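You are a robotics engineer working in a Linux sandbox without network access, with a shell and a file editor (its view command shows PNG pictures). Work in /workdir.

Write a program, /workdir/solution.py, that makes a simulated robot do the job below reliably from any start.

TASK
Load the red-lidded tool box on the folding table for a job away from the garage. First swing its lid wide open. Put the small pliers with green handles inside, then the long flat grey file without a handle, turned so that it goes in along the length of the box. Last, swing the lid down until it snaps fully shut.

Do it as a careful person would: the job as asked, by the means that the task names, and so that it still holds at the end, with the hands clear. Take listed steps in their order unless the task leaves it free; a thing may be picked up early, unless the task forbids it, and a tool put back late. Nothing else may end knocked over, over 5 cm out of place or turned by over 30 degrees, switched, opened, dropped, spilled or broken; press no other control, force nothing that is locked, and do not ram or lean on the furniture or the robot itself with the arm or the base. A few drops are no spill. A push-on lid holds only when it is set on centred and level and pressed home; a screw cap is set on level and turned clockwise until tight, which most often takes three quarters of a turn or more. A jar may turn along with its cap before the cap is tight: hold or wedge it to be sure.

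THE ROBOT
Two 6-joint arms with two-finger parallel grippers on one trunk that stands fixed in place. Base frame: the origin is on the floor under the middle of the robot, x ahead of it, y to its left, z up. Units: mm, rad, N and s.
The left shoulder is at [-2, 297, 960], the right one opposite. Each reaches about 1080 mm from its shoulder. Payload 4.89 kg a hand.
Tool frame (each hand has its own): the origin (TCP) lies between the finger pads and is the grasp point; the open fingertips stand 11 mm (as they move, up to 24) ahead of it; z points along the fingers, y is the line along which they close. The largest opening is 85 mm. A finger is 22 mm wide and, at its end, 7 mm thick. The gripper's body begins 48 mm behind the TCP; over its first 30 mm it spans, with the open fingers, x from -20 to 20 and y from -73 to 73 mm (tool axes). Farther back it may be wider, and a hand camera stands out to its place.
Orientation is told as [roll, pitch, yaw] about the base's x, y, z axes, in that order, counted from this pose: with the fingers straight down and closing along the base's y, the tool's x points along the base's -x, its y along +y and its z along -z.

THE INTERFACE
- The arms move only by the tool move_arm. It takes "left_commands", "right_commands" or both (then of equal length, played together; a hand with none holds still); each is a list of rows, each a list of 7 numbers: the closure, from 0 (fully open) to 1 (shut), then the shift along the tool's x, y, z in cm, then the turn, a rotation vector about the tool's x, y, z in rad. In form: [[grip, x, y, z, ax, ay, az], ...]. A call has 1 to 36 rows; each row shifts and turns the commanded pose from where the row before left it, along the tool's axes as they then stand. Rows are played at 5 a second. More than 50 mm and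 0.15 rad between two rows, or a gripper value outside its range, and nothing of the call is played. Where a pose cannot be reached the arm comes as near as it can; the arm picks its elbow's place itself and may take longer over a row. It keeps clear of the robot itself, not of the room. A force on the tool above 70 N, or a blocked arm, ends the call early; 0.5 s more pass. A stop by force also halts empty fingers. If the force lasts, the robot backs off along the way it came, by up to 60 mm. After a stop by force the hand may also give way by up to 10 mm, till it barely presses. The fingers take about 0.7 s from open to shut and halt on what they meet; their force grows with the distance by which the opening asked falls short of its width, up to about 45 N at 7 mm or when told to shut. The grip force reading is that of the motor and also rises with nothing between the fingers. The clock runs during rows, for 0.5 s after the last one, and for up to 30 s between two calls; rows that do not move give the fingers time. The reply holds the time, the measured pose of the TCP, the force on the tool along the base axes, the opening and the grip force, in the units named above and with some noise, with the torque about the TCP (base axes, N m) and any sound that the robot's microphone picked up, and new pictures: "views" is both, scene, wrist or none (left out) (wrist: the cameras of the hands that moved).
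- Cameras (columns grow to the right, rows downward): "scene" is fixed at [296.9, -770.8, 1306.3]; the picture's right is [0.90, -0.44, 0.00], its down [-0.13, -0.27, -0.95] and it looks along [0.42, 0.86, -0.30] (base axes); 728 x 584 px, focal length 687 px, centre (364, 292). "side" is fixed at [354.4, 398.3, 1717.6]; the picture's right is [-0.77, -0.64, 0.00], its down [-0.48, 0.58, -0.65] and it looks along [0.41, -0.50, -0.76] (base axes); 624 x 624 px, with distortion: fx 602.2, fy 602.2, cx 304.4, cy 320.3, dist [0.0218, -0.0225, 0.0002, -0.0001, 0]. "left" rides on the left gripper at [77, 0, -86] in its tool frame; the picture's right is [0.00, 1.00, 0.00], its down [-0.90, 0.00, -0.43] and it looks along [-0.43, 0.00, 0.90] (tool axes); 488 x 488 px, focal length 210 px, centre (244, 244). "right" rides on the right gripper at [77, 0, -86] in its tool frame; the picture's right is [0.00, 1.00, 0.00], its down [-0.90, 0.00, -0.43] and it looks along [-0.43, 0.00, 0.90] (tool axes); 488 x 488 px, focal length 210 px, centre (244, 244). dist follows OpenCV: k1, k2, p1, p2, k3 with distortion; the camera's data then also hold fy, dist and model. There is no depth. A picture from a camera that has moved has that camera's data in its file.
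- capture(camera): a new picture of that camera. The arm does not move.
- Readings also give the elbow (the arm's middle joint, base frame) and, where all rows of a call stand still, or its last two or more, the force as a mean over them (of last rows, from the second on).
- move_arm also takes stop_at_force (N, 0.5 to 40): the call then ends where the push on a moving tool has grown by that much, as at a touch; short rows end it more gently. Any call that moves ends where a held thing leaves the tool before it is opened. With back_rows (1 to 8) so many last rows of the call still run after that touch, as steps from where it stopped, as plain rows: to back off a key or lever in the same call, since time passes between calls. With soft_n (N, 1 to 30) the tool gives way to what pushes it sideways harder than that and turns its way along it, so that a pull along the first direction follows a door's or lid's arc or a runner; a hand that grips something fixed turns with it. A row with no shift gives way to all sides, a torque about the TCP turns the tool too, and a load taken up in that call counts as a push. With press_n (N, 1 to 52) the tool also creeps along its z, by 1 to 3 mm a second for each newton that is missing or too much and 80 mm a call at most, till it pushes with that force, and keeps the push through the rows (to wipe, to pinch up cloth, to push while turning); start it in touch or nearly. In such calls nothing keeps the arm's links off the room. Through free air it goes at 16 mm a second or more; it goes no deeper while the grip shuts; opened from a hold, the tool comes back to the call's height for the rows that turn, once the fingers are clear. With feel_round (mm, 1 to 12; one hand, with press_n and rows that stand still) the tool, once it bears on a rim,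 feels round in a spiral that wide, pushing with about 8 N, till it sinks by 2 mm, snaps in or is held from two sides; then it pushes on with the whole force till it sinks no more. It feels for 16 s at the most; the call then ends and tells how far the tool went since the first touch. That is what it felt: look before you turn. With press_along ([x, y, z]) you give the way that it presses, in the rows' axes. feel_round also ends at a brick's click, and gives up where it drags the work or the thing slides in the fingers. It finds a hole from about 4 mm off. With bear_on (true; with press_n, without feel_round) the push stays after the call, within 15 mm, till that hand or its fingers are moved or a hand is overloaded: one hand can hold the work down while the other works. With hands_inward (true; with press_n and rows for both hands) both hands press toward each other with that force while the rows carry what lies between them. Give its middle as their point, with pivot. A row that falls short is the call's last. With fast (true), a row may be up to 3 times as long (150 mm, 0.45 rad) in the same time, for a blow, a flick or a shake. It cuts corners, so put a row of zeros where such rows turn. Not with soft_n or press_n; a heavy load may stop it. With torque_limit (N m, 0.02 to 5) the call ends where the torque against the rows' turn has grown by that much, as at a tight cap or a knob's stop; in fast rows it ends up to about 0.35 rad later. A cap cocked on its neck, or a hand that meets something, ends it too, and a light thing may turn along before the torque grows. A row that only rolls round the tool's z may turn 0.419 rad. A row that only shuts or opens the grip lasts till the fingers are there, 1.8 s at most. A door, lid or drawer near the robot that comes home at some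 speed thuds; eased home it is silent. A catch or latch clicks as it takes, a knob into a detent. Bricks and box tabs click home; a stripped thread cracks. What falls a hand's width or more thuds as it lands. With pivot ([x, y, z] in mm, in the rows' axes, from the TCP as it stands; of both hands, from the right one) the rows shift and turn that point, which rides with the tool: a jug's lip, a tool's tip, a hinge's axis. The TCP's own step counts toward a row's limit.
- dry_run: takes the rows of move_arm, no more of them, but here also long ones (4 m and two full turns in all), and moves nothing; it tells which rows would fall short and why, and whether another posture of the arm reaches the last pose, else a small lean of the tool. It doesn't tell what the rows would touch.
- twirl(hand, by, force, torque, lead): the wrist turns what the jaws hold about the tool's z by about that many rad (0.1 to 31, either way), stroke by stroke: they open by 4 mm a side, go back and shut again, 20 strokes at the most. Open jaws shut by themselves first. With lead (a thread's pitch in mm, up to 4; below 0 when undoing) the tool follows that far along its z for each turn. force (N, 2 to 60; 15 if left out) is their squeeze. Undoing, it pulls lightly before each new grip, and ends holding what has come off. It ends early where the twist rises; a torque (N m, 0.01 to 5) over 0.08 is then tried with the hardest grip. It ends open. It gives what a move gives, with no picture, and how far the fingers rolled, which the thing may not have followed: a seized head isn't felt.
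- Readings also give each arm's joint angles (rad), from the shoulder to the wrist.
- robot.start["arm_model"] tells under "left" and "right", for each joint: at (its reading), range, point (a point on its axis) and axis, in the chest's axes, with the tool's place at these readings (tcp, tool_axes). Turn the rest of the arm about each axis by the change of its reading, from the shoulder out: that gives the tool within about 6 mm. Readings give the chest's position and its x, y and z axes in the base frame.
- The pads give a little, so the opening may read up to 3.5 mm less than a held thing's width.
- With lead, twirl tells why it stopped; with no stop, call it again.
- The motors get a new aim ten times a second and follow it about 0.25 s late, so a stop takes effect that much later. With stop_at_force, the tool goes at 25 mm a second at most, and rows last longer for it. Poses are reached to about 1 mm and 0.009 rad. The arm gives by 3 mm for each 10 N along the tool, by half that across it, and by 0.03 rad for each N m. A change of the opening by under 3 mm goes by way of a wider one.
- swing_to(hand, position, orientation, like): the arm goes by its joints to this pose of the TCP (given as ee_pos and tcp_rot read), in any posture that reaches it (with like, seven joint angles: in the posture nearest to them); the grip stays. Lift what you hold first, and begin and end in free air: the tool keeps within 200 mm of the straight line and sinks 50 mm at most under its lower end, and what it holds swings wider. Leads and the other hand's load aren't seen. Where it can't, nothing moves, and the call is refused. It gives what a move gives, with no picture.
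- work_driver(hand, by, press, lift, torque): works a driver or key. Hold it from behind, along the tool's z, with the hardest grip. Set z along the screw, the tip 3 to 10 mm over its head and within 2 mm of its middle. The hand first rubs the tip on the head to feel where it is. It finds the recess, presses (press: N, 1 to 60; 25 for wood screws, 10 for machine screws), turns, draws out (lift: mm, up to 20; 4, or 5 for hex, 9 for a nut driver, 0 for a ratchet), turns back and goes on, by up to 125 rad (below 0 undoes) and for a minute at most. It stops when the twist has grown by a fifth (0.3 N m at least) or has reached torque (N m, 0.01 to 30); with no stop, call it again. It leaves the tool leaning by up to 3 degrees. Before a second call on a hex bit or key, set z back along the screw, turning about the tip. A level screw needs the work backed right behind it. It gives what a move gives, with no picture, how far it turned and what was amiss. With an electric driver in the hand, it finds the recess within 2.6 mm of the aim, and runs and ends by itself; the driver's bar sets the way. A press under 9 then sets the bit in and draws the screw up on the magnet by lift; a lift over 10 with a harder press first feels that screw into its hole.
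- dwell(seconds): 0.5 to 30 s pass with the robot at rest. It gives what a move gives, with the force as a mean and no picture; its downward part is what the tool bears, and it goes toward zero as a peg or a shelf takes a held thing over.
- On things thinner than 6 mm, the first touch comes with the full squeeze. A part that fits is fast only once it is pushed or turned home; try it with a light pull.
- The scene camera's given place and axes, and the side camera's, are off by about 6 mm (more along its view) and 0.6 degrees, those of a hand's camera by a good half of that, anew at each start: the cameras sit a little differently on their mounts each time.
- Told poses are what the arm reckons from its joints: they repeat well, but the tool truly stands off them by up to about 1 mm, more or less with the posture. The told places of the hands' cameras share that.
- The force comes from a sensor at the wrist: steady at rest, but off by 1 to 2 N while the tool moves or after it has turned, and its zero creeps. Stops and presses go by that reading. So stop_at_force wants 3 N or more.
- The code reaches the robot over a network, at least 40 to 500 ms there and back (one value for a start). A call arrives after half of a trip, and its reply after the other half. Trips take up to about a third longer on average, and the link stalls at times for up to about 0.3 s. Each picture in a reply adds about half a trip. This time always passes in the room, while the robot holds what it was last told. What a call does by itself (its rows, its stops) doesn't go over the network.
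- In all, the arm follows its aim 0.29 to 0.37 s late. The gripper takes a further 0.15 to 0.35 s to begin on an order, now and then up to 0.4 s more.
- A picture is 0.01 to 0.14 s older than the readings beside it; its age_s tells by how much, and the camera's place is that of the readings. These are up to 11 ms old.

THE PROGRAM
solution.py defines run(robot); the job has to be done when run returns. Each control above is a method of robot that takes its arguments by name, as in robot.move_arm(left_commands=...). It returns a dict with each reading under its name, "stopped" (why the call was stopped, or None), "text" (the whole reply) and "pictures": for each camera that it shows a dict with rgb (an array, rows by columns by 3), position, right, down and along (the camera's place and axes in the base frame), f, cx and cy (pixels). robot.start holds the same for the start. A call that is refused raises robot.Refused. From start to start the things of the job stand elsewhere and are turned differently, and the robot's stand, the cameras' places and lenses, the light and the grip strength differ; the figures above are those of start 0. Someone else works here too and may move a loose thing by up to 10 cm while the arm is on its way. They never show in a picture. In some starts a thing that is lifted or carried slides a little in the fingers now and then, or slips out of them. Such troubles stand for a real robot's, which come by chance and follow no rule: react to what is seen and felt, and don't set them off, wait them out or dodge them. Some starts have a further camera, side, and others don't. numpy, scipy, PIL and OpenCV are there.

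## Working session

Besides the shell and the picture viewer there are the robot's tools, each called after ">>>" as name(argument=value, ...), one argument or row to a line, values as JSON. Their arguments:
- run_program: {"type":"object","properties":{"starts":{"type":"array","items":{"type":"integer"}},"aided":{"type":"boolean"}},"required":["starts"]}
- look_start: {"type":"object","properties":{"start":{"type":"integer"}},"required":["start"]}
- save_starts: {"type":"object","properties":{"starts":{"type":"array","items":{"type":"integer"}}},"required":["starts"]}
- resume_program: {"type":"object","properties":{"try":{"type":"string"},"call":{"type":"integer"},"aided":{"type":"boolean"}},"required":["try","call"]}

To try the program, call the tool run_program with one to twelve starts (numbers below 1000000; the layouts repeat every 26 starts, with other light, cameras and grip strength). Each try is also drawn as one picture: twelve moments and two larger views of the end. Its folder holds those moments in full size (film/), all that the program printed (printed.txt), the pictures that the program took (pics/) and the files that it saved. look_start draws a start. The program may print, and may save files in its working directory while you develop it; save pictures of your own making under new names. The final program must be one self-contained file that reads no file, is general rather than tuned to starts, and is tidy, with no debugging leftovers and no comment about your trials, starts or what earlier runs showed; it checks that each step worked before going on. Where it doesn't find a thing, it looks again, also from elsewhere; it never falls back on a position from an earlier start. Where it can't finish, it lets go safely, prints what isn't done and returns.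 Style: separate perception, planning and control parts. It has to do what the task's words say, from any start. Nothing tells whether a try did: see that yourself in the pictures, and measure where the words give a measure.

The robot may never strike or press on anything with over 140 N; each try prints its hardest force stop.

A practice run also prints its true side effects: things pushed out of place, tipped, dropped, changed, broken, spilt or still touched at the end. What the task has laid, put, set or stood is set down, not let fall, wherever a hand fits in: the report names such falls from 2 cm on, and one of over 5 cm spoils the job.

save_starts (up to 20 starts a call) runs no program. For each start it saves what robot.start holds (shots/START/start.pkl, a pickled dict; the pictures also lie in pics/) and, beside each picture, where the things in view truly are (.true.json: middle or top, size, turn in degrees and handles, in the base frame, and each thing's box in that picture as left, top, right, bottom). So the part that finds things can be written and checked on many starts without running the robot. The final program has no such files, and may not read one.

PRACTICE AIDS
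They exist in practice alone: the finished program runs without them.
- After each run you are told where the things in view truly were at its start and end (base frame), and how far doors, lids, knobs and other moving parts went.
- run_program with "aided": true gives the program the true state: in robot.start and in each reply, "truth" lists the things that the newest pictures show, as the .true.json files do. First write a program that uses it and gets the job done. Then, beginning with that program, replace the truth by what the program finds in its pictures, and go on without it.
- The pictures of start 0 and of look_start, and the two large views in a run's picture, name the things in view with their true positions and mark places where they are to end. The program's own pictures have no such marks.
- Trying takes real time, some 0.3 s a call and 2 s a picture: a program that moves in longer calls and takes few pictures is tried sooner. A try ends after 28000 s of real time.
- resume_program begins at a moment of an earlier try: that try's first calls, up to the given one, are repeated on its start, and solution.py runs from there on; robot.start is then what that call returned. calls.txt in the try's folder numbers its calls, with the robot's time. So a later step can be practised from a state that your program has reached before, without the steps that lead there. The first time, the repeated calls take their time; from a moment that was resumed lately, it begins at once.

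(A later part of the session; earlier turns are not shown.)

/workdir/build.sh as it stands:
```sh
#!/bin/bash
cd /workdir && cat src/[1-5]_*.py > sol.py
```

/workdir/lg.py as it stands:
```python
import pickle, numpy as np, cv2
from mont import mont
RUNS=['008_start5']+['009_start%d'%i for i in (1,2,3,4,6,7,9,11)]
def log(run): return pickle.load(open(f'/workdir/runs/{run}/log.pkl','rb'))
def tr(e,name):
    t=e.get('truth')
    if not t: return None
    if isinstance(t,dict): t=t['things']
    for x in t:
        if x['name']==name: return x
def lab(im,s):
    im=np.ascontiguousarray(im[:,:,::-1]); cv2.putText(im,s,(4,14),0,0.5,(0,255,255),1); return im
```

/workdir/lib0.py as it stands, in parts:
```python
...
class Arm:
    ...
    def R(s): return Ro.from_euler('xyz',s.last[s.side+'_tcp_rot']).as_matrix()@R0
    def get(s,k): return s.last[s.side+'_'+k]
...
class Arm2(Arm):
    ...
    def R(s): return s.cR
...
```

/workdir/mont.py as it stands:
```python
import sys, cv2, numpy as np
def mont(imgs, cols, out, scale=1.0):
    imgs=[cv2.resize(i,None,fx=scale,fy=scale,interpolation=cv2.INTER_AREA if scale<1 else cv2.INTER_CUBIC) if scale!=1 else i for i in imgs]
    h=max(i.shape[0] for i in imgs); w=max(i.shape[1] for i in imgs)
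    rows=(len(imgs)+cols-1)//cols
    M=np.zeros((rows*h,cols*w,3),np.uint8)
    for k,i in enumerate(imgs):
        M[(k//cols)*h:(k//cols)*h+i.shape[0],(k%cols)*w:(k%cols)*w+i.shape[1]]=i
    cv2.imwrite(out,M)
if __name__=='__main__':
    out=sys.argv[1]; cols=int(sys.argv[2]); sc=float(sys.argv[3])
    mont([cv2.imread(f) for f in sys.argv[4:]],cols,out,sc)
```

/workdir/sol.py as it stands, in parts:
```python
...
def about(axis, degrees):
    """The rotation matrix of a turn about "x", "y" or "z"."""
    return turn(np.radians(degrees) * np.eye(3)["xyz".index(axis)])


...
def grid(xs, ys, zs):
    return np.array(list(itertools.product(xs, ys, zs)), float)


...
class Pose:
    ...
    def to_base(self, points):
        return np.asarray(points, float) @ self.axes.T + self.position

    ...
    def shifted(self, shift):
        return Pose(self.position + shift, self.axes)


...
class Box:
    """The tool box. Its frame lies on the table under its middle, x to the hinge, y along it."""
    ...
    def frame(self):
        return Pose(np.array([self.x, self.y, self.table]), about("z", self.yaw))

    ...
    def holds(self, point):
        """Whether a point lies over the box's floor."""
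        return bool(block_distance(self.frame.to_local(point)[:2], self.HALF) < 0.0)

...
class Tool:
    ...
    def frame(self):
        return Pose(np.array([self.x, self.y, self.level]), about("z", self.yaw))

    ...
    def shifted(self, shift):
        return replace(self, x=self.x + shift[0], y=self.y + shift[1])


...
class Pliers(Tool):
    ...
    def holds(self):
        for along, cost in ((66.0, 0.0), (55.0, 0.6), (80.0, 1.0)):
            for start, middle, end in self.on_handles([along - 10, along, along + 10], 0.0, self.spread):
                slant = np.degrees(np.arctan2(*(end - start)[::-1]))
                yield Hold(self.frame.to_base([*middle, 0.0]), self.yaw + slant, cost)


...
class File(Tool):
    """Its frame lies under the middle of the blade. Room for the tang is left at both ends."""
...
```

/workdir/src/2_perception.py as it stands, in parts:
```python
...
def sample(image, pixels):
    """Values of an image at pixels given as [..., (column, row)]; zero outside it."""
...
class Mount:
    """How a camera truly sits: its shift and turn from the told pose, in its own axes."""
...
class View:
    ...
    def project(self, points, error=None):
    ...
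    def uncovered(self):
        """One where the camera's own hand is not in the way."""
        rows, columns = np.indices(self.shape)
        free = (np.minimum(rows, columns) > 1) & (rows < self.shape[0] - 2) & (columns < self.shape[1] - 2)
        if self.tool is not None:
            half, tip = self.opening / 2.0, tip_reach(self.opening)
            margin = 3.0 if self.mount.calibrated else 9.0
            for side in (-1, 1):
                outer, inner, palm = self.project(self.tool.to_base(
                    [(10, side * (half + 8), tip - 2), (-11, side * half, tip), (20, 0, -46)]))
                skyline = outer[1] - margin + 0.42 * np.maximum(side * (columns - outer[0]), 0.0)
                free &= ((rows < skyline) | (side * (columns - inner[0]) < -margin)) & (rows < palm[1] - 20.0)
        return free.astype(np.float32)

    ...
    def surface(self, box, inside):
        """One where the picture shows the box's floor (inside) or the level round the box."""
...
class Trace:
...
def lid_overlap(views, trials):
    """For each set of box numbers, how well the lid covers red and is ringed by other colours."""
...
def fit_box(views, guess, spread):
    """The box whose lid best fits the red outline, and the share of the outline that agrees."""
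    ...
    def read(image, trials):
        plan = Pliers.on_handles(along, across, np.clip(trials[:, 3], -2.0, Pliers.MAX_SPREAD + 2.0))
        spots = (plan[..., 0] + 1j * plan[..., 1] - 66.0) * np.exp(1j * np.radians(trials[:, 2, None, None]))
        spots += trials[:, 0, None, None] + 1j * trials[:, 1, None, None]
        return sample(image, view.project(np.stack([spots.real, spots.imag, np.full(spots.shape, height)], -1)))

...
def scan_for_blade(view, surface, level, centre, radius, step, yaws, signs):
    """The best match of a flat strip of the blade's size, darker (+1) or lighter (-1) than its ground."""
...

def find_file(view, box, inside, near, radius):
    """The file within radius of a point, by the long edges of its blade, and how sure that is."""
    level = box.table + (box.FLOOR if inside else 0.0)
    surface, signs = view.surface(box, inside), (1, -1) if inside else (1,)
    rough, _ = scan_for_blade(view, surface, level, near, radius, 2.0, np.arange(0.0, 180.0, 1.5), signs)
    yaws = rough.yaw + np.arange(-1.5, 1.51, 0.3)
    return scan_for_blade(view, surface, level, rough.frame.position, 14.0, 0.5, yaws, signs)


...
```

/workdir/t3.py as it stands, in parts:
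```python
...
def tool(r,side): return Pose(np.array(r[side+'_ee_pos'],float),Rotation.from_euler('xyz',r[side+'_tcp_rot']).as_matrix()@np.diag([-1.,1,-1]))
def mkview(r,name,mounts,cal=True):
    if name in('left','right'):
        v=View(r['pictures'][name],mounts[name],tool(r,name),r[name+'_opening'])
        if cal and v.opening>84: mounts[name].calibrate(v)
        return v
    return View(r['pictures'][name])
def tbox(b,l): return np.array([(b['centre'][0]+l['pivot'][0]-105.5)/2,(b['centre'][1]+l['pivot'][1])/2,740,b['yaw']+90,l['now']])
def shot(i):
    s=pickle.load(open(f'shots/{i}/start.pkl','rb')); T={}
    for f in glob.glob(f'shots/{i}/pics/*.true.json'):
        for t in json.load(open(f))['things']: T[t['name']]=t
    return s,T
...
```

```bash
cd /workdir && grep -A3 -E "^(file|over|over2) " runs/009_start2/log.txt | tail -22 | cut -c1-160; grep -h -o "stopped in row.*" runs/009_start*/log.txt | sort | uniq -c | sort -rn | head; grep -rh -i "fall short\|would" runs/00[3-7]*/printed.txt | sort | uniq -c | sort -rn | head -8 | cut -c1-400; python3 - <<'E'
from lg import *
for run in ('009_start7','009_start11'):
    for e in log(run):
        if e['stopped'] and 'force' not in e['stopped']: print(run,e['tag'],e['stopped'],[k for k in e if k not in('pictures','truth')][:3])
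e=log('009_start1')
for x in e:
    if x['tag'] in('up','lift','carry','lower','over2'): print(x['tag'],x['left_torque'],x['right_torque'],x['right_force'])
print(e[5].keys())
E
grep -h "heard" runs/00[3-9]*/printed.txt runs/00*/log.txt | head -3 | cut -c1-300; cat e5.py | tail -30
```

```text
over t=68.8 p=[652.7, 181.7, 860.3] e=[-0.3 -0.4  0.3] [2. 1. 1.] F=[-0.4, 1.0, 1.9] o=22.0 g=0.0  
over2 t=71.1 p=[653.2, 181.5, 785.5] e=[ 0.2 -0.6  0.5] [2. 1. 3.] F=[0.0, 1.1, 1.5] o=22.0 g=0.0  
      -> small pliers [672.0, 163.0, 746.0] 113.0 0 [740.0, 752.0] 
touch t=74.2 p=[653.3, 181.4, 763.9] e=[ 0.3 -0.7  5.9] [2. 1. 3.] F=[0.2, 0.0, 1.2] o=22.0 g=0.0 stopped in row 9 (left hand): the force on the tool changed by
      -> small pliers [672.0, 163.0, 746.0] 113.0 0 [740.0, 752.0] 
--
file t=107.1 p=[543.7, 73.8, 998.1] e=[-0.3  0.8 -1.9] [-2. -0.  2.] F=[0.2, -0.5, -0.3] o=85.2 g=0.0  
      -> flat file [574.0, 73.0, 742.0] -92.0 0 [740.0, 744.0] 
over t=112.5 p=[574.6, 87.5, 908.5] e=[ 0.1  0.5 -1.5] [-2.  0.  0.] F=[2.0, 2.0, 0.5] o=38.4 g=0.1  
over2 t=115.4 p=[574.6, 87.6, 783.7] e=[ 0.1  0.6 -1.3] [-2.  0.  0.] F=[1.2, 1.9, -0.3] o=38.4 g=0.1  
      -> flat file [607.0, 7.0, 742.0] -97.0 0 [740.0, 744.0] 
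touch t=118.4 p=[574.8, 87.8, 762.5] e=[0.3 0.8 4.5] [-2.  0.  0.] F=[-0.7, -0.3, 0.9] o=38.4 g=0.0 stopped in row 9 (right hand): the force on the tool changed
      -> flat file [607.0, 7.0, 742.0] -97.0 0 [740.0, 744.0] 
      9 stopped in row 10 (left hand): the force on the tool changed by as muc 
      8 stopped in row 10 (right hand): the force on the tool changed by as mu 
      5 stopped in row 9 (left hand): the force on the tool changed by as much 
      4 stopped in row 9 (right hand): the force on the tool changed by as muc 
      3 stopped in row 11 (right hand): the force on the tool changed by as mu 
      2 stopped in row 11 (left hand): the force on the tool changed by as muc 
      1 stopped in row 8 (right hand): the force on the tool changed by as muc 
      1 stopped in row 7 (left hand): the held thing left the tool; the comman 
      1 stopped in row 5 (right hand): the held thing left the tool; the comma 
009_start7 lift stopped in row 7 (left hand): the held thing left the tool; the commanded pose is now the measured one ['tag', 'stopped', 'clock']
009_start11 lift stopped in row 5 (right hand): the held thing left the tool; the commanded pose is now the measured one ['tag', 'stopped', 'clock']
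over2 [-0.02, 0.48, 0.01] [0.03, 0.1, 0.0] [0.7, -0.3, 0.3]
up [0.06, -0.02, 0.02] [0.14, 0.09, -0.02] [0.7, -1.0, 0.1]
lift [0.02, -0.03, 0.0] [0.04, 0.09, -0.01] [0.6, -0.3, 0.4]
lift [0.0, -0.01, 0.01] [0.02, 0.05, -0.02] [0.3, -0.1, 0.5]
carry [-0.03, 0.14, 0.03] [0.02, -0.06, -0.02] [-0.4, 0.0, 0.1]
lower [0.04, 0.13, 0.04] [0.05, 0.02, -0.01] [0.1, -0.3, 0.1]
up [-0.01, -0.07, -0.02] [0.0, -0.07, 0.01] [-0.5, 0.0, -0.1]
over2 [-0.02, -0.56, -0.04] [-0.15, 0.35, -0.08] [2.4, 1.0, -0.7]
up [0.05, -0.54, -0.04] [-0.06, 0.13, -0.01] [0.9, 0.4, -0.3]
lift [0.11, -0.5, -0.07] [-0.03, 0.14, -0.01] [1.0, 0.3, -2.9]
lift [0.08, -0.58, -0.07] [-0.11, 0.04, -0.02] [0.4, 0.8, -2.7]
carry [0.01, -0.54, -0.07] [-0.08, 0.1, 0.0] [0.6, 0.5, -2.7]
lower [0.08, -0.53, -0.05] [-0.1, 0.08, 0.0] [0.4, 0.7, -1.9]
up [0.03, -0.54, -0.07] [0.04, -0.1, -0.03] [-0.7, -0.4, -0.3]
dict_keys(['tag', 'stopped', 'clock', 'left_ee_pos', 'left_tcp_rot', 'left_force', 'left_torque', 'left_opening', 'left_grasp_force', 'left_joint angles', 'left_elbow', 'right_ee_pos', 'right_tcp_rot', 'right_force', 'right_torque', 'right_opening', 'right_grasp_force', 'right_joint angles', 'right_elbow', "right joints allow a turn about the tool's z of", 'chest position', 'chest axes', 'truth', 'pictures'])
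away t=77.6 p=[665.6, -102.4, 918.3] e=[ 0.8 -0.4 -0.1] [ 2. -3.  0.] F=[2.3, 1.7, 0.4] o=83.5 g=0.0  ['heard: click']
-0.5 t=66.1 p=[701.2, -101.4, 877.2] e=[0.6 0.6 1.1] [ 2.  2. -2.] F=[3.9, 2.5, -2.1] o=69.1 g=44.7  ['heard: click']
        a=np.clip(phi,0,60)
        f=np.radians(phi); eu=np.array([-np.cos(f),0,np.sin(f)]); ev=np.array([np.sin(f),0,np.cos(f)])
        Q=ori(0,90-phi+a,0,0)
        k=pv+(K[0]+du)*eu+K[1]*ev
        return k-Q@np.array([11-3.2,0,tipz(tw)-2.8+back]),Q,(1-w/85 if g is None else g)
    def do(way,tag,settle=1,step=12,**kw):
        kw.setdefault('views','wrist')
        rows=wrows(R,way,step); rows+=[[rows[-1][0],0,0,0,0,0,0]]*settle
        R.play(rows,tag,**kw); TT(st)
    G=1-55/85
    do([pose(0,78,60)],'pre',step=40)
    do([pose(0,78)],'at',step=8,views='both')
    do([pose(0,78,g=G)],'pinch',settle=4)
    do([pose(p,0,g=G) for p in (0.5,1,2,3,5,7,9,12,15)],'15')
    for e in (30,45,60,75,90):
        do([pose(p,0,g=G) for p in np.arange(e-12,e+1,3)],str(e))
    do([pose(p,0,g=G) for p in np.arange(93,103,3)],'102',views='both')
    do([pose(102,78)],'release',settle=4)
    do([pose(102,78,60)],'away')
    do([pose(105,78,30)],'pre')
    do([pose(105,78)],'at',step=6)
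    do([pose(105,78,g=G)],'pinch',settle=4)
    for e in (90,75,60,45,30,15):
        do([pose(p,0,g=G) for p in np.arange(e+12,e-1,-3)],str(e))
    do([pose(p,0,g=G) for p in (12,9,7,5,4,3,2)],'2')
    do([pose(p,0,g=G) for p in (1.5,1)],'1')
    do([pose(p,0,g=G) for p in (0.5,0)],'0')
    do([pose(p,0,g=G) for p in (-0.5,)],'-0.5')
    do([pose(0,78)],'release',settle=4)
    do([pose(0,78,60)],'away')
```

```bash
cd /workdir && python3 - <<'E'
from t3 import *
L=log('009_start2'); ims=[]
for e in L[-14:]:
    t=tr(e,'flat file'); print(e['tag'],e['clock'],t and t['centre'], e.get("right joints allow a turn about the tool's z of"))
    if e['tag'] in('file','over','over2','carry') and e['pictures']: ims.append(lab(e['pictures']['right']['rgb'],e['tag']))
L=log('009_start1')
for e in L:
    if e['tag'] in('carry',) and e['pictures']:
        for s in e['pictures']: ims.append(lab(e['pictures'][s]['rgb'],e['tag']))
mont(ims,3,'v/a.png')
E
grep -rl "dry" runs/00[3-7]*/calls.txt; grep -rh "short" runs/00[3-7]*/printed.txt | head -5 | cut -c1-600
```

```text
touch 92.9 [574.0, 73.0, 742.0] None
up 98.2 [574.0, 73.0, 742.0] None
file 107.1 [574.0, 73.0, 742.0] [2.443, -3.665]
over 112.5 [574.0, 73.0, 742.0] [4.014, -2.094]
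over2 115.4 [607.0, 7.0, 742.0] [4.014, -2.094]
touch 118.4 [607.0, 7.0, 742.0] [4.014, -2.094]
up 120.0 [607.0, 7.0, 742.0] [4.014, -2.094]
lift 125.1 [607.0, 7.0, 742.0] [4.014, -2.094]
lift 127.7 [607.0, 7.0, 742.0] [4.014, -2.094]
carry 131.6 [607.0, 7.0, 742.0] [4.363, -1.571]
lower 134.5 [607.0, 7.0, 742.0] [4.363, -1.571]
touch 137.7 [607.0, 7.0, 742.0] [4.363, -1.571]
up 143.2 [607.0, 7.0, 742.0] [4.363, -1.571]
check 147.9 [607.0, 7.0, 742.0] [2.793, -3.316]
```

View /workdir/v/a.png

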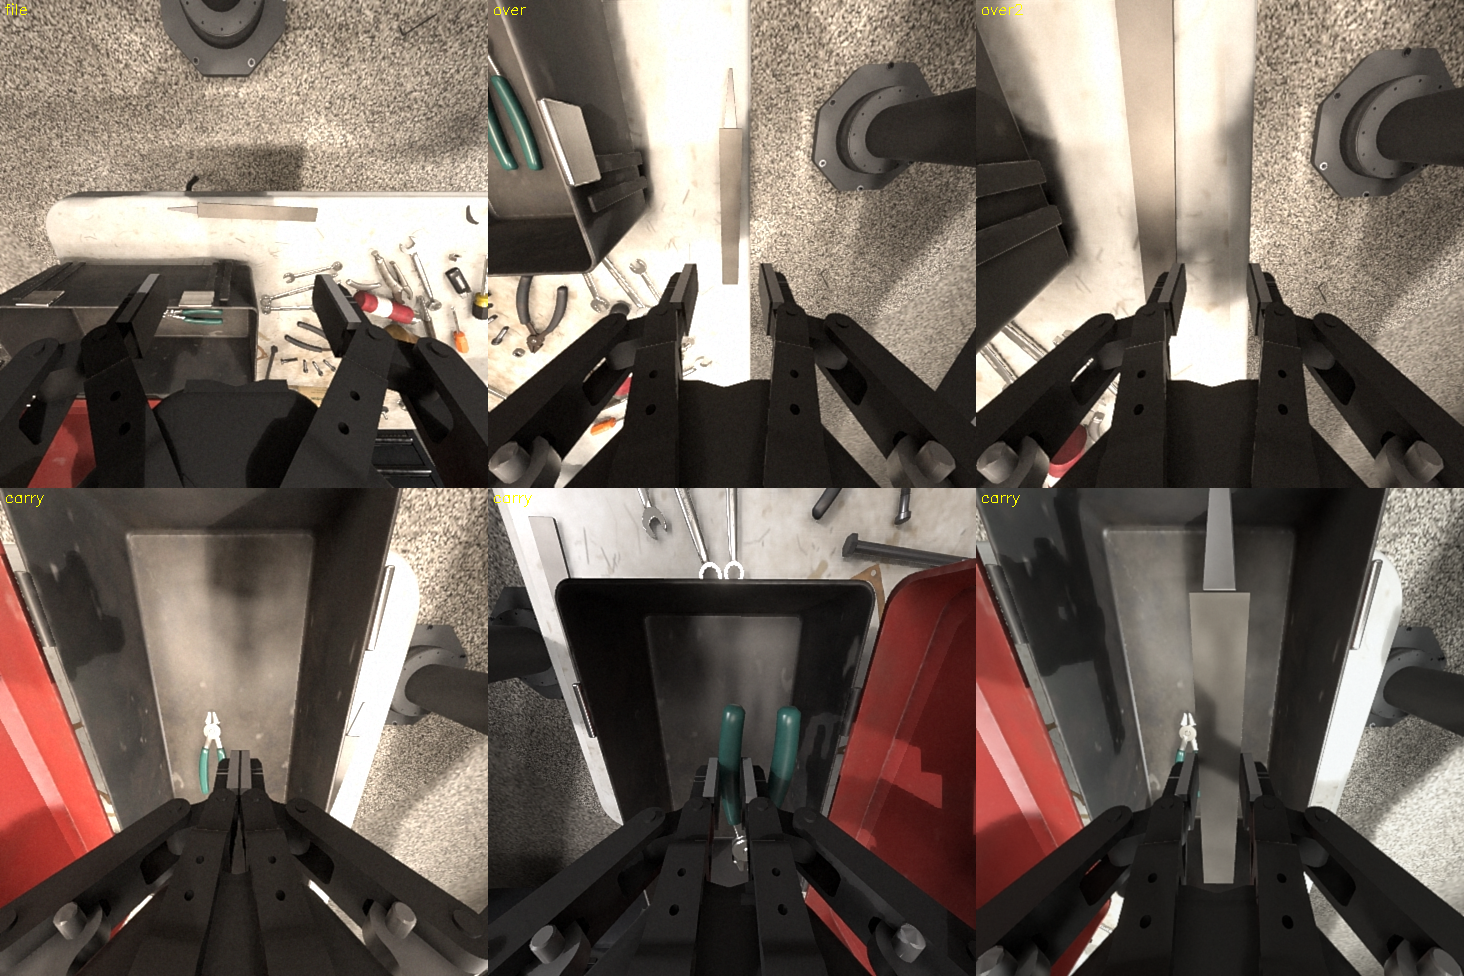

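```bash
cd /workdir && cat > t7.py <<'E'
from t3 import *
ims=[]
for run in RUNS:
    i=int(run.split('start')[1]); s,T=shot(i); M={'left':Mount(),'right':Mount()}; L=log(run); tb=tbox(T['tool box'],T['tool box lid'])
    V=[(e,side,mkview(e,side,M)) for e in L for side in e['pictures']]
    box=Box(*tb[:4],105)
    e,side,v=[x for x in V if x[0]['tag']=='over2' and x[1]=='right'][-1]
    t=tr(e,'flat file'); c=np.array(t['centre']); R=about('z',t['yaw']); c=c+R@[-22,0,0]
    if (v.tool.axes[:,0]@R[:,0])<0: R=R@about('z',180)
    xs,ys=np.meshgrid(np.arange(-160,160,.7),np.arange(-35,35,.7))
    P=np.stack([xs,ys,0*xs],-1)@R.T+[c[0],c[1],744]
    px=v.project(P); im=cv2.remap(v.picture['rgb'],px.astype(np.float32),None,1)
    m=sample(v.surface(box,False),px)
    im2=(im*(0.4+0.6*m[...,None])).astype(np.uint8)
    f,q=find_file(v,box,False,c,100); d=(f.frame.position-c)@R
    ims+=[lab(im,run),lab(im2,f'{q:.2f} {d[0]:.0f} {d[1]:.1f}')]
mont(ims,2,'v/a.png')
E
timeout 300 python3 t7.py
```

```text
(no output)
```

View /workdir/v/a.png

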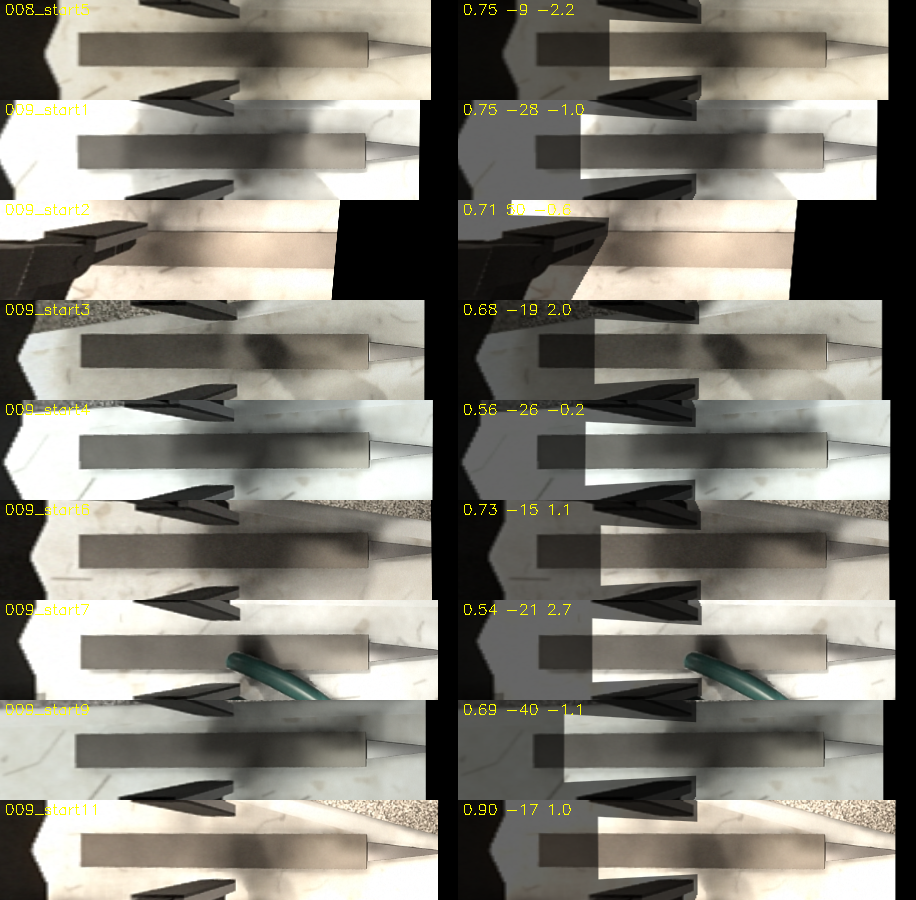

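```bash
cd /workdir && python3 - <<'E'
import re
p='src/2_perception.py'; s=open(p).read()
s=s.replace("""                free &= ((rows < skyline) | (side * (columns - inner[0]) < -margin)) & (rows < palm[1] - 20.0)
""","""                free &= (rows < skyline) | (side * (columns - inner[0]) < -margin)
                free &= rows < palm[1] - margin
""").replace("(-11, side * half, tip), (20, 0, -46)]))","(-11, side * half, tip), (16, 0, -48)]))")
open(p,'w').write(s)
E
./build.sh; timeout 300 python3 t7.py; python3 - <<'E'
from t3 import *
ims=[]
for run in RUNS[:6]:
    M={'left':Mount(),'right':Mount()}; L=log(run)
    V=[(e,side,mkview(e,side,M)) for e in L for side in e['pictures']]
    for e,side,v in [x for x in V if x[0]['tag'] in('check','over2')]:
        im=(v.picture['rgb']*1.0); im[...,2]+=90*(1-v.uncovered); im=np.clip(im*1.5,0,255).astype(np.uint8)
        ims.append(lab(im[220:440,90:400],e['tag']))
mont(ims[:16],4,'v/b.png')
E
```

```text
(no output)
```

View /workdir/v/a.png

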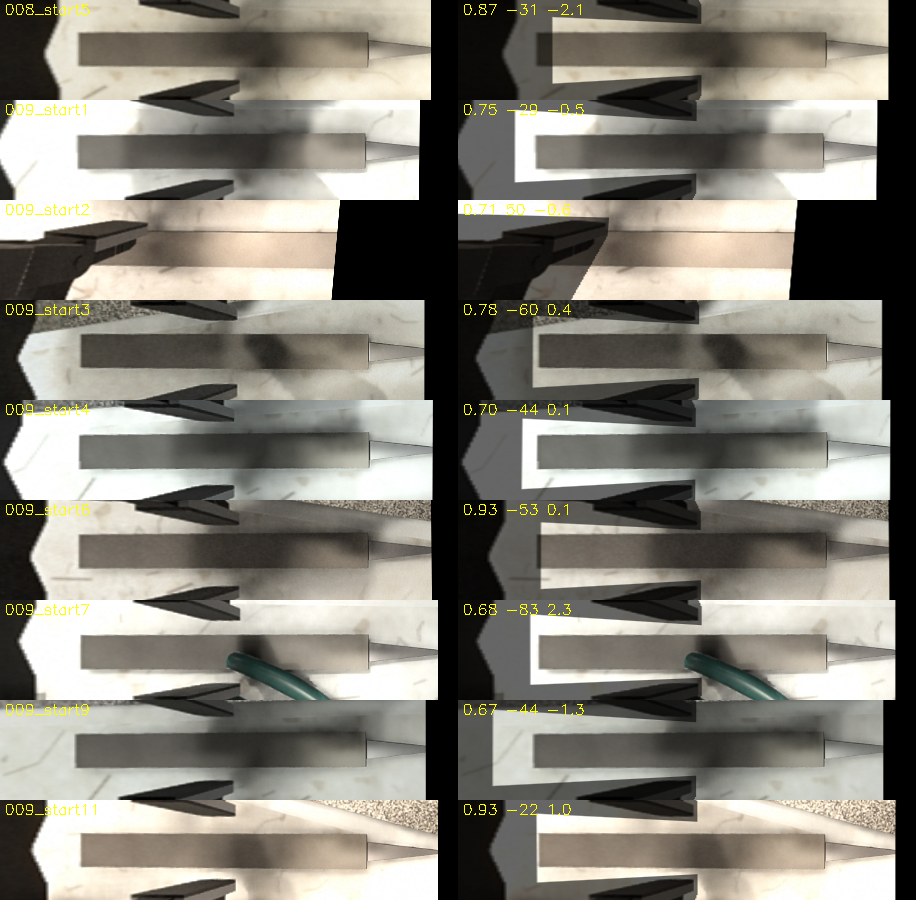

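View /workdir/v/b.png

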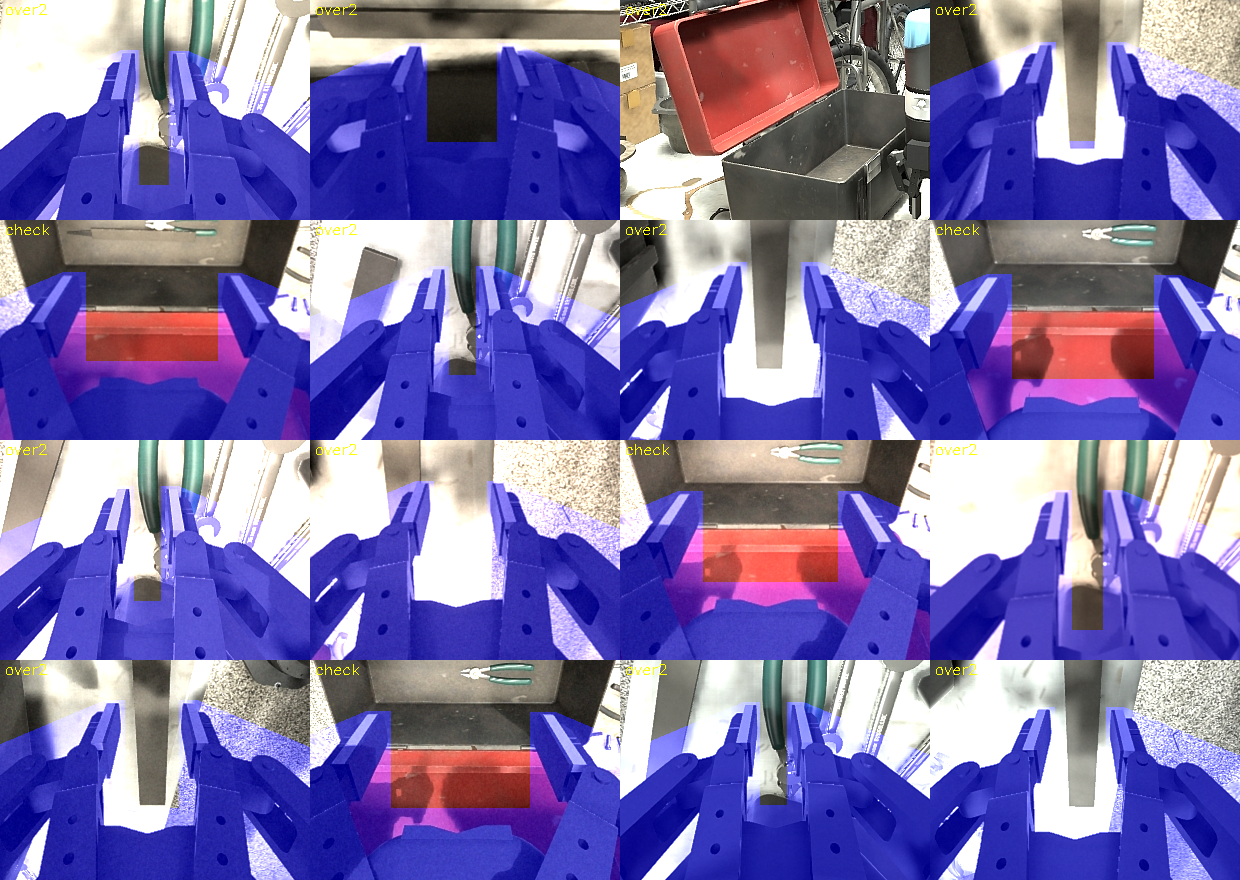

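```bash
cd /workdir && python3 - <<'E'
p='src/2_perception.py'; s=open(p).read()
s=s.replace('''def find_file(view, box, inside, near, radius):''','''def slide_to_ends(view, surface, file):
    """The file moved along itself to where the two square ends of its blade show best."""
    length = int(File.BLADE)
    lines = grid(np.arange(-length, length + 1), (-17.0, -9.0, 9.0, 17.0), [File.THICKNESS]).reshape(-1, 4, 3)
    pixels, window = view.project(file.frame.to_base(lines)), np.ones((5, 1))
    change = cv2.morphologyEx(sample(view.shade, pixels), cv2.MORPH_GRADIENT, window)
    change *= cv2.erode(sample(surface, pixels), window) > 0.99
    # An end crosses both lines on the blade; the edge of a shadow also crosses those beside it.
    ends = np.maximum(change[:, 1:3].min(1) - change[:, ::3].mean(1), 0.0)
    ends = cv2.dilate(ends / (ends + 0.1), window)[:, 0]
    slides = np.arange(length + 1) - length // 2
    score = np.convolve(ends[:-length] + ends[length:], np.full(9, 1 / 9), "same") - 0.002 * np.abs(slides)
    return file.shifted(slides[np.argmax(score)] * file.frame.axes[:, 0])


def find_file(view, box, inside, near, radius):''')
s=s.replace('''    return scan_for_blade(view, surface, level, rough.frame.position, 14.0, 0.5, yaws, signs)
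''','''    file, sureness = scan_for_blade(view, surface, level, rough.frame.position, 14.0, 0.5, yaws, signs)
    return slide_to_ends(view, surface, file), sureness
''')
open(p,'w').write(s)
E
./build.sh; cat > t8.py <<'E'
from t3 import *
import sys
for run in RUNS[int(sys.argv[1]):int(sys.argv[2])]:
    i=int(run.split('start')[1]); s,T=shot(i); M={'left':Mount(),'right':Mount()}; L=log(run); tb=tbox(T['tool box'],T['tool box lid'])
    V=[(e,side,mkview(e,side,M)) for e in L for side in e['pictures']]
    lid=0; line=run[4:]+' '
    for e,side,v in V:
        if e['tag']=='102': lid=105
        if e['tag'] not in('calR','file','over','over2','check') or side!='right': continue
        box=Box(*tb[:4],lid); t=tr(e,'flat file')
        if not t: continue
        c=np.array(t['centre']); inside=box.holds(c)
        f,q=find_file(v,box,inside,c,120)
        d=(f.frame.position-c)@about('z',t['yaw']); d[0]+=22
        line+=f"{e['tag']}{'*' if inside else ''} {q:.2f} {d[0]:.0f} {d[1]:.1f}| "
    print(line)
E
(timeout 500 python3 -u t8.py 0 5 > v/o1.txt &  timeout 500 python3 -u t8.py 5 9 > v/o2.txt; wait); cat v/o1.txt v/o2.txt
```

```text
start5 calR 0.77 -4 1.5| calR 0.77 -5 -0.1| calR 0.73 -2 2.0| calR 0.82 -3 -0.0| file 0.81 -3 0.7| over 0.79 -4 -0.2| over2 0.63 -4 -1.5| over 0.88 -4 -0.8| over2 0.87 -3 -1.7| check* 0.68 -5 2.7| 
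start1 calR 0.87 -4 0.5| calR 0.85 -4 1.2| calR 0.80 -3 0.5| calR 0.93 -3 0.0| file 0.86 -4 0.0| over 0.84 -5 1.2| over2 0.75 -5 -0.6| check* 0.85 -5 2.0| 
start2 calR 0.83 -4 -1.0| calR 0.87 -2 -0.6| calR 0.54 -3 -1.3| calR 0.14 43 85.2| file 0.83 -3 -2.1| over 0.79 -2 -0.6| over2 0.71 79 -0.3| check 0.83 -3 -1.5| 
start3 calR 0.85 -4 0.0| calR 0.86 -3 0.5| calR 0.85 -5 0.5| calR 0.92 -3 -0.0| file 0.85 -3 -0.0| over 0.89 -3 1.0| over2 0.75 -3 1.6| check* 0.86 -4 0.0| 
start4 calR 0.87 -7 -1.0| calR 0.86 -3 -2.2| calR 0.66 -4 1.1| calR 0.76 -3 -1.9| file 0.85 -5 -0.5| over 0.83 -4 -0.0| over2 0.70 -2 0.8| check* 0.86 -4 -0.5| 
start6 calR 0.81 -2 0.1| calR 0.81 -2 0.7| calR 0.77 -3 0.7| calR 0.89 -3 -0.7| file 0.81 -3 -0.3| over 0.78 -4 -0.4| over2 0.73 -2 -0.5| over 0.83 -4 -0.3| over2 0.93 -2 0.8| check* 0.87 -3 1.0| 
start7 calR 0.91 -0 0.7| calR 0.79 -0 1.3| calR 0.19 61 -68.1| calR 0.20 -49 45.2| file 0.80 -3 -0.3| over 0.74 -3 1.7| over2 0.68 -3 2.6| check 0.93 0 1.7| 
start9 calR 0.88 -3 2.2| calR 0.88 -6 0.7| calR 0.62 2 0.9| calR 0.61 -1 0.6| file 0.85 -4 1.7| over 0.86 -6 -0.8| over2 0.67 -4 -1.8| check* 0.85 -4 4.0| 
start11 calR 0.79 -4 0.5| calR 0.80 -4 -0.0| calR 0.57 -2 0.5| calR 0.91 -2 1.0| file 0.83 -3 -0.5| over 0.88 -4 -0.0| over2 0.93 -3 1.1| check 0.80 -3 1.8| 
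```

```bash
cd /workdir && cat > t9.py <<'E'
from t3 import *
np.set_printoptions(suppress=True,linewidth=200,precision=1)
for run in RUNS[:7]:
    i=int(run.split('start')[1]); s,T=shot(i); M={'left':Mount(),'right':Mount()}; L=log(run); tb=tbox(T['tool box'],T['tool box lid'])
    V=[(e,side,mkview(e,side,M)) for e in L for side in e['pictures']]
    for e,side,v in V:
        if e['tag'] not in('carry','check') or side=='scene': continue
        line=f"{run[4:]} {e['tag']} {side[0]} "
        for d in ([0,0],[25,0],[-25,0],[0,40],[50,-50]):
            g=Box(tb[0]+d[0],tb[1]+d[1],740,tb[3],105)
            b,q=fit_box([v],g,(5,5,.3,1,.01)); line+=f"{(b.numbers-g.numbers)[[0,1,3]]} {q:.2f} o{lid_overlap([v],[g.numbers])[0]:.2f}| "
        print(line)
E
timeout 500 python3 -u t9.py
```

```text
start5 carry l [ 3.9  0.7 -0.2] 0.92 o0.10| [-18.9   1.1   0.9] 0.83 o0.02| [0. 0. 0.] 0.00 o0.12| [ 4.  -0.  -0.3] 1.00 o0.10| [0. 0. 0.] 0.00 o-0.04| 
start5 carry r [ 2.  -0.  -0.5] 1.00 o0.05| [0. 0. 0.] 0.00 o-0.04| [0. 0. 0.] 0.00 o0.14| [ 2.  -1.6 -0.1] 0.69 o0.06| [0. 0. 0.] 0.00 o-0.06| 
start5 check r [0. 0. 0.] 0.00 o0.18| [0. 0. 0.] 0.00 o0.05| [0. 0. 0.] 0.00 o0.22| [0. 0. 0.] 0.00 o0.16| [0. 0. 0.] 0.00 o-0.02| 
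start1 carry l [ 1.9  0.7 -0.4] 1.00 o0.10| [-18.9  -2.8   1.2] 0.80 o0.02| [-14.7  -9.5   0. ] 0.35 o0.15| [ 1.4 -0.  -0.5] 0.73 o0.07| [0. 0. 0.] 0.00 o-0.05| 
start1 carry r [2.8 0.1 0.9] 0.72 o0.08| [-19.8  -0.3  -0.3] 0.46 o0.02| [0. 0. 0.] 0.00 o0.09| [3.1 0.1 0.6] 0.60 o0.10| [0. 0. 0.] 0.00 o-0.06| 
start1 check r [0. 0. 0.] 0.00 o0.18| [0. 0. 0.] 0.00 o0.10| [0. 0. 0.] 0.00 o0.23| [0. 0. 0.] 0.00 o0.18| [0. 0. 0.] 0.00 o-0.01| 
start2 carry l [ 4.   2.9 -0.3] 1.00 o0.12| [-17.7   0.2   1. ] 0.76 o0.01| [-0.1 -3.9 -0.4] 0.19 o0.15| [ 3.6 -0.1 -0.6] 0.72 o0.07| [-0.8 -0.   0.1] 0.00 o-0.05| 
start2 carry r [1.3 0.  1.4] 1.00 o0.09| [-20.   -0.3  -0.3] 0.37 o0.02| [0. 0. 0.] 0.00 o0.11| [0.4 0.  1.4] 1.00 o0.10| [0. 0. 0.] 0.00 o-0.05| 
start2 check r [0. 0. 0.] 0.00 o0.18| [0. 0. 0.] 0.00 o0.05| [0. 0. 0.] 0.00 o0.22| [0. 0. 0.] 0.00 o0.17| [0. 0. 0.] 0.00 o-0.02| 
start3 carry l [3.2 0.9 0.2] 1.00 o0.11| [-18.8  -1.    1.2] 0.98 o-0.01| [-12.3  -8.9  -0.1] 0.42 o0.12| [ 3.  -0.  -0.4] 0.77 o0.07| [0. 0. 0.] 0.00 o-0.06| 
start3 carry r [1.5 0.1 1.3] 1.00 o0.08| [-19.6  -0.3  -0.5] 0.41 o0.02| [0. 0. 0.] 0.00 o0.10| [0.7 0.  1.2] 1.00 o0.09| [0. 0. 0.] 0.00 o-0.05| 
start3 check r [0. 0. 0.] 0.00 o0.18| [0. 0. 0.] 0.00 o0.10| [0. 0. 0.] 0.00 o0.21| [0. 0. 0.] 0.00 o0.17| [0. 0. 0.] 0.00 o-0.03| 
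start4 carry l [ 3.2  2.4 -0.3] 1.00 o0.11| [-18.8   0.1   0.8] 0.84 o0.02| [ 0.  -3.8 -0.4] 0.21 o0.15| [ 3.2 -0.  -0.4] 0.73 o0.05| [0. 0. 0.] 0.00 o-0.06| 
start4 carry r [1.9 0.  1.2] 1.00 o0.08| [-19.6   0.   -0.3] 0.85 o0.02| [0. 0. 0.] 0.00 o0.11| [1.1 0.  1.2] 1.00 o0.11| [ 3.  -0.  -0.1] 0.61 o-0.05| 
start4 check r [0. 0. 0.] 0.00 o0.18| [0. 0. 0.] 0.00 o0.10| [0. 0. 0.] 0.00 o0.23| [0. 0. 0.] 0.00 o0.19| [0. 0. 0.] 0.00 o-0.02| 
start6 carry l [ 2.2  0.6 -0.3] 0.95 o0.09| [-3.   3.7  0.7] 0.05 o-0.01| [-15.3 -11.2  -0.1] 0.43 o0.12| [ 2.3 -0.  -0.3] 0.75 o0.05| [0. 0. 0.] 0.00 o-0.05| 
start6 carry r [2.2 0.  0.9] 0.98 o0.09| [-19.7  -0.2  -0.5] 0.60 o0.02| [0. 0. 0.] 0.00 o0.11| [ 1.6 -1.   0.8] 0.98 o0.11| [0. 0. 0.] 0.00 o-0.05| 
start6 check r [0. 0. 0.] 0.00 o0.18| [0. 0. 0.] 0.00 o0.05| [0. 0. 0.] 0.00 o0.23| [0. 0. 0.] 0.00 o0.19| [0. 0. 0.] 0.00 o-0.02| 
start7 carry l [3.4 0.8 0.1] 1.00 o0.12| [-19.  -1.   1.] 1.00 o0.03| [ 0.8 -3.8 -0.4] 0.37 o0.15| [ 3.3 -0.  -0.3] 0.65 o0.05| [0. 0. 0.] 0.00 o-0.05| 
start7 carry r [3.1 0.1 0.9] 0.80 o0.10| [-19.   -0.2  -0.4] 0.38 o0.03| [0. 0. 0.] 0.00 o0.12| [2. 0. 1.] 0.91 o0.11| [ 4.1 -0.  -0. ] 0.29 o-0.05| 
start7 check r [0. 0. 0.] 0.00 o0.18| [0. 0. 0.] 0.00 o0.10| [0. 0. 0.] 0.00 o0.23| [0. 0. 0.] 0.00 o0.19| [0. 0. 0.] 0.00 o-0.02| 
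```

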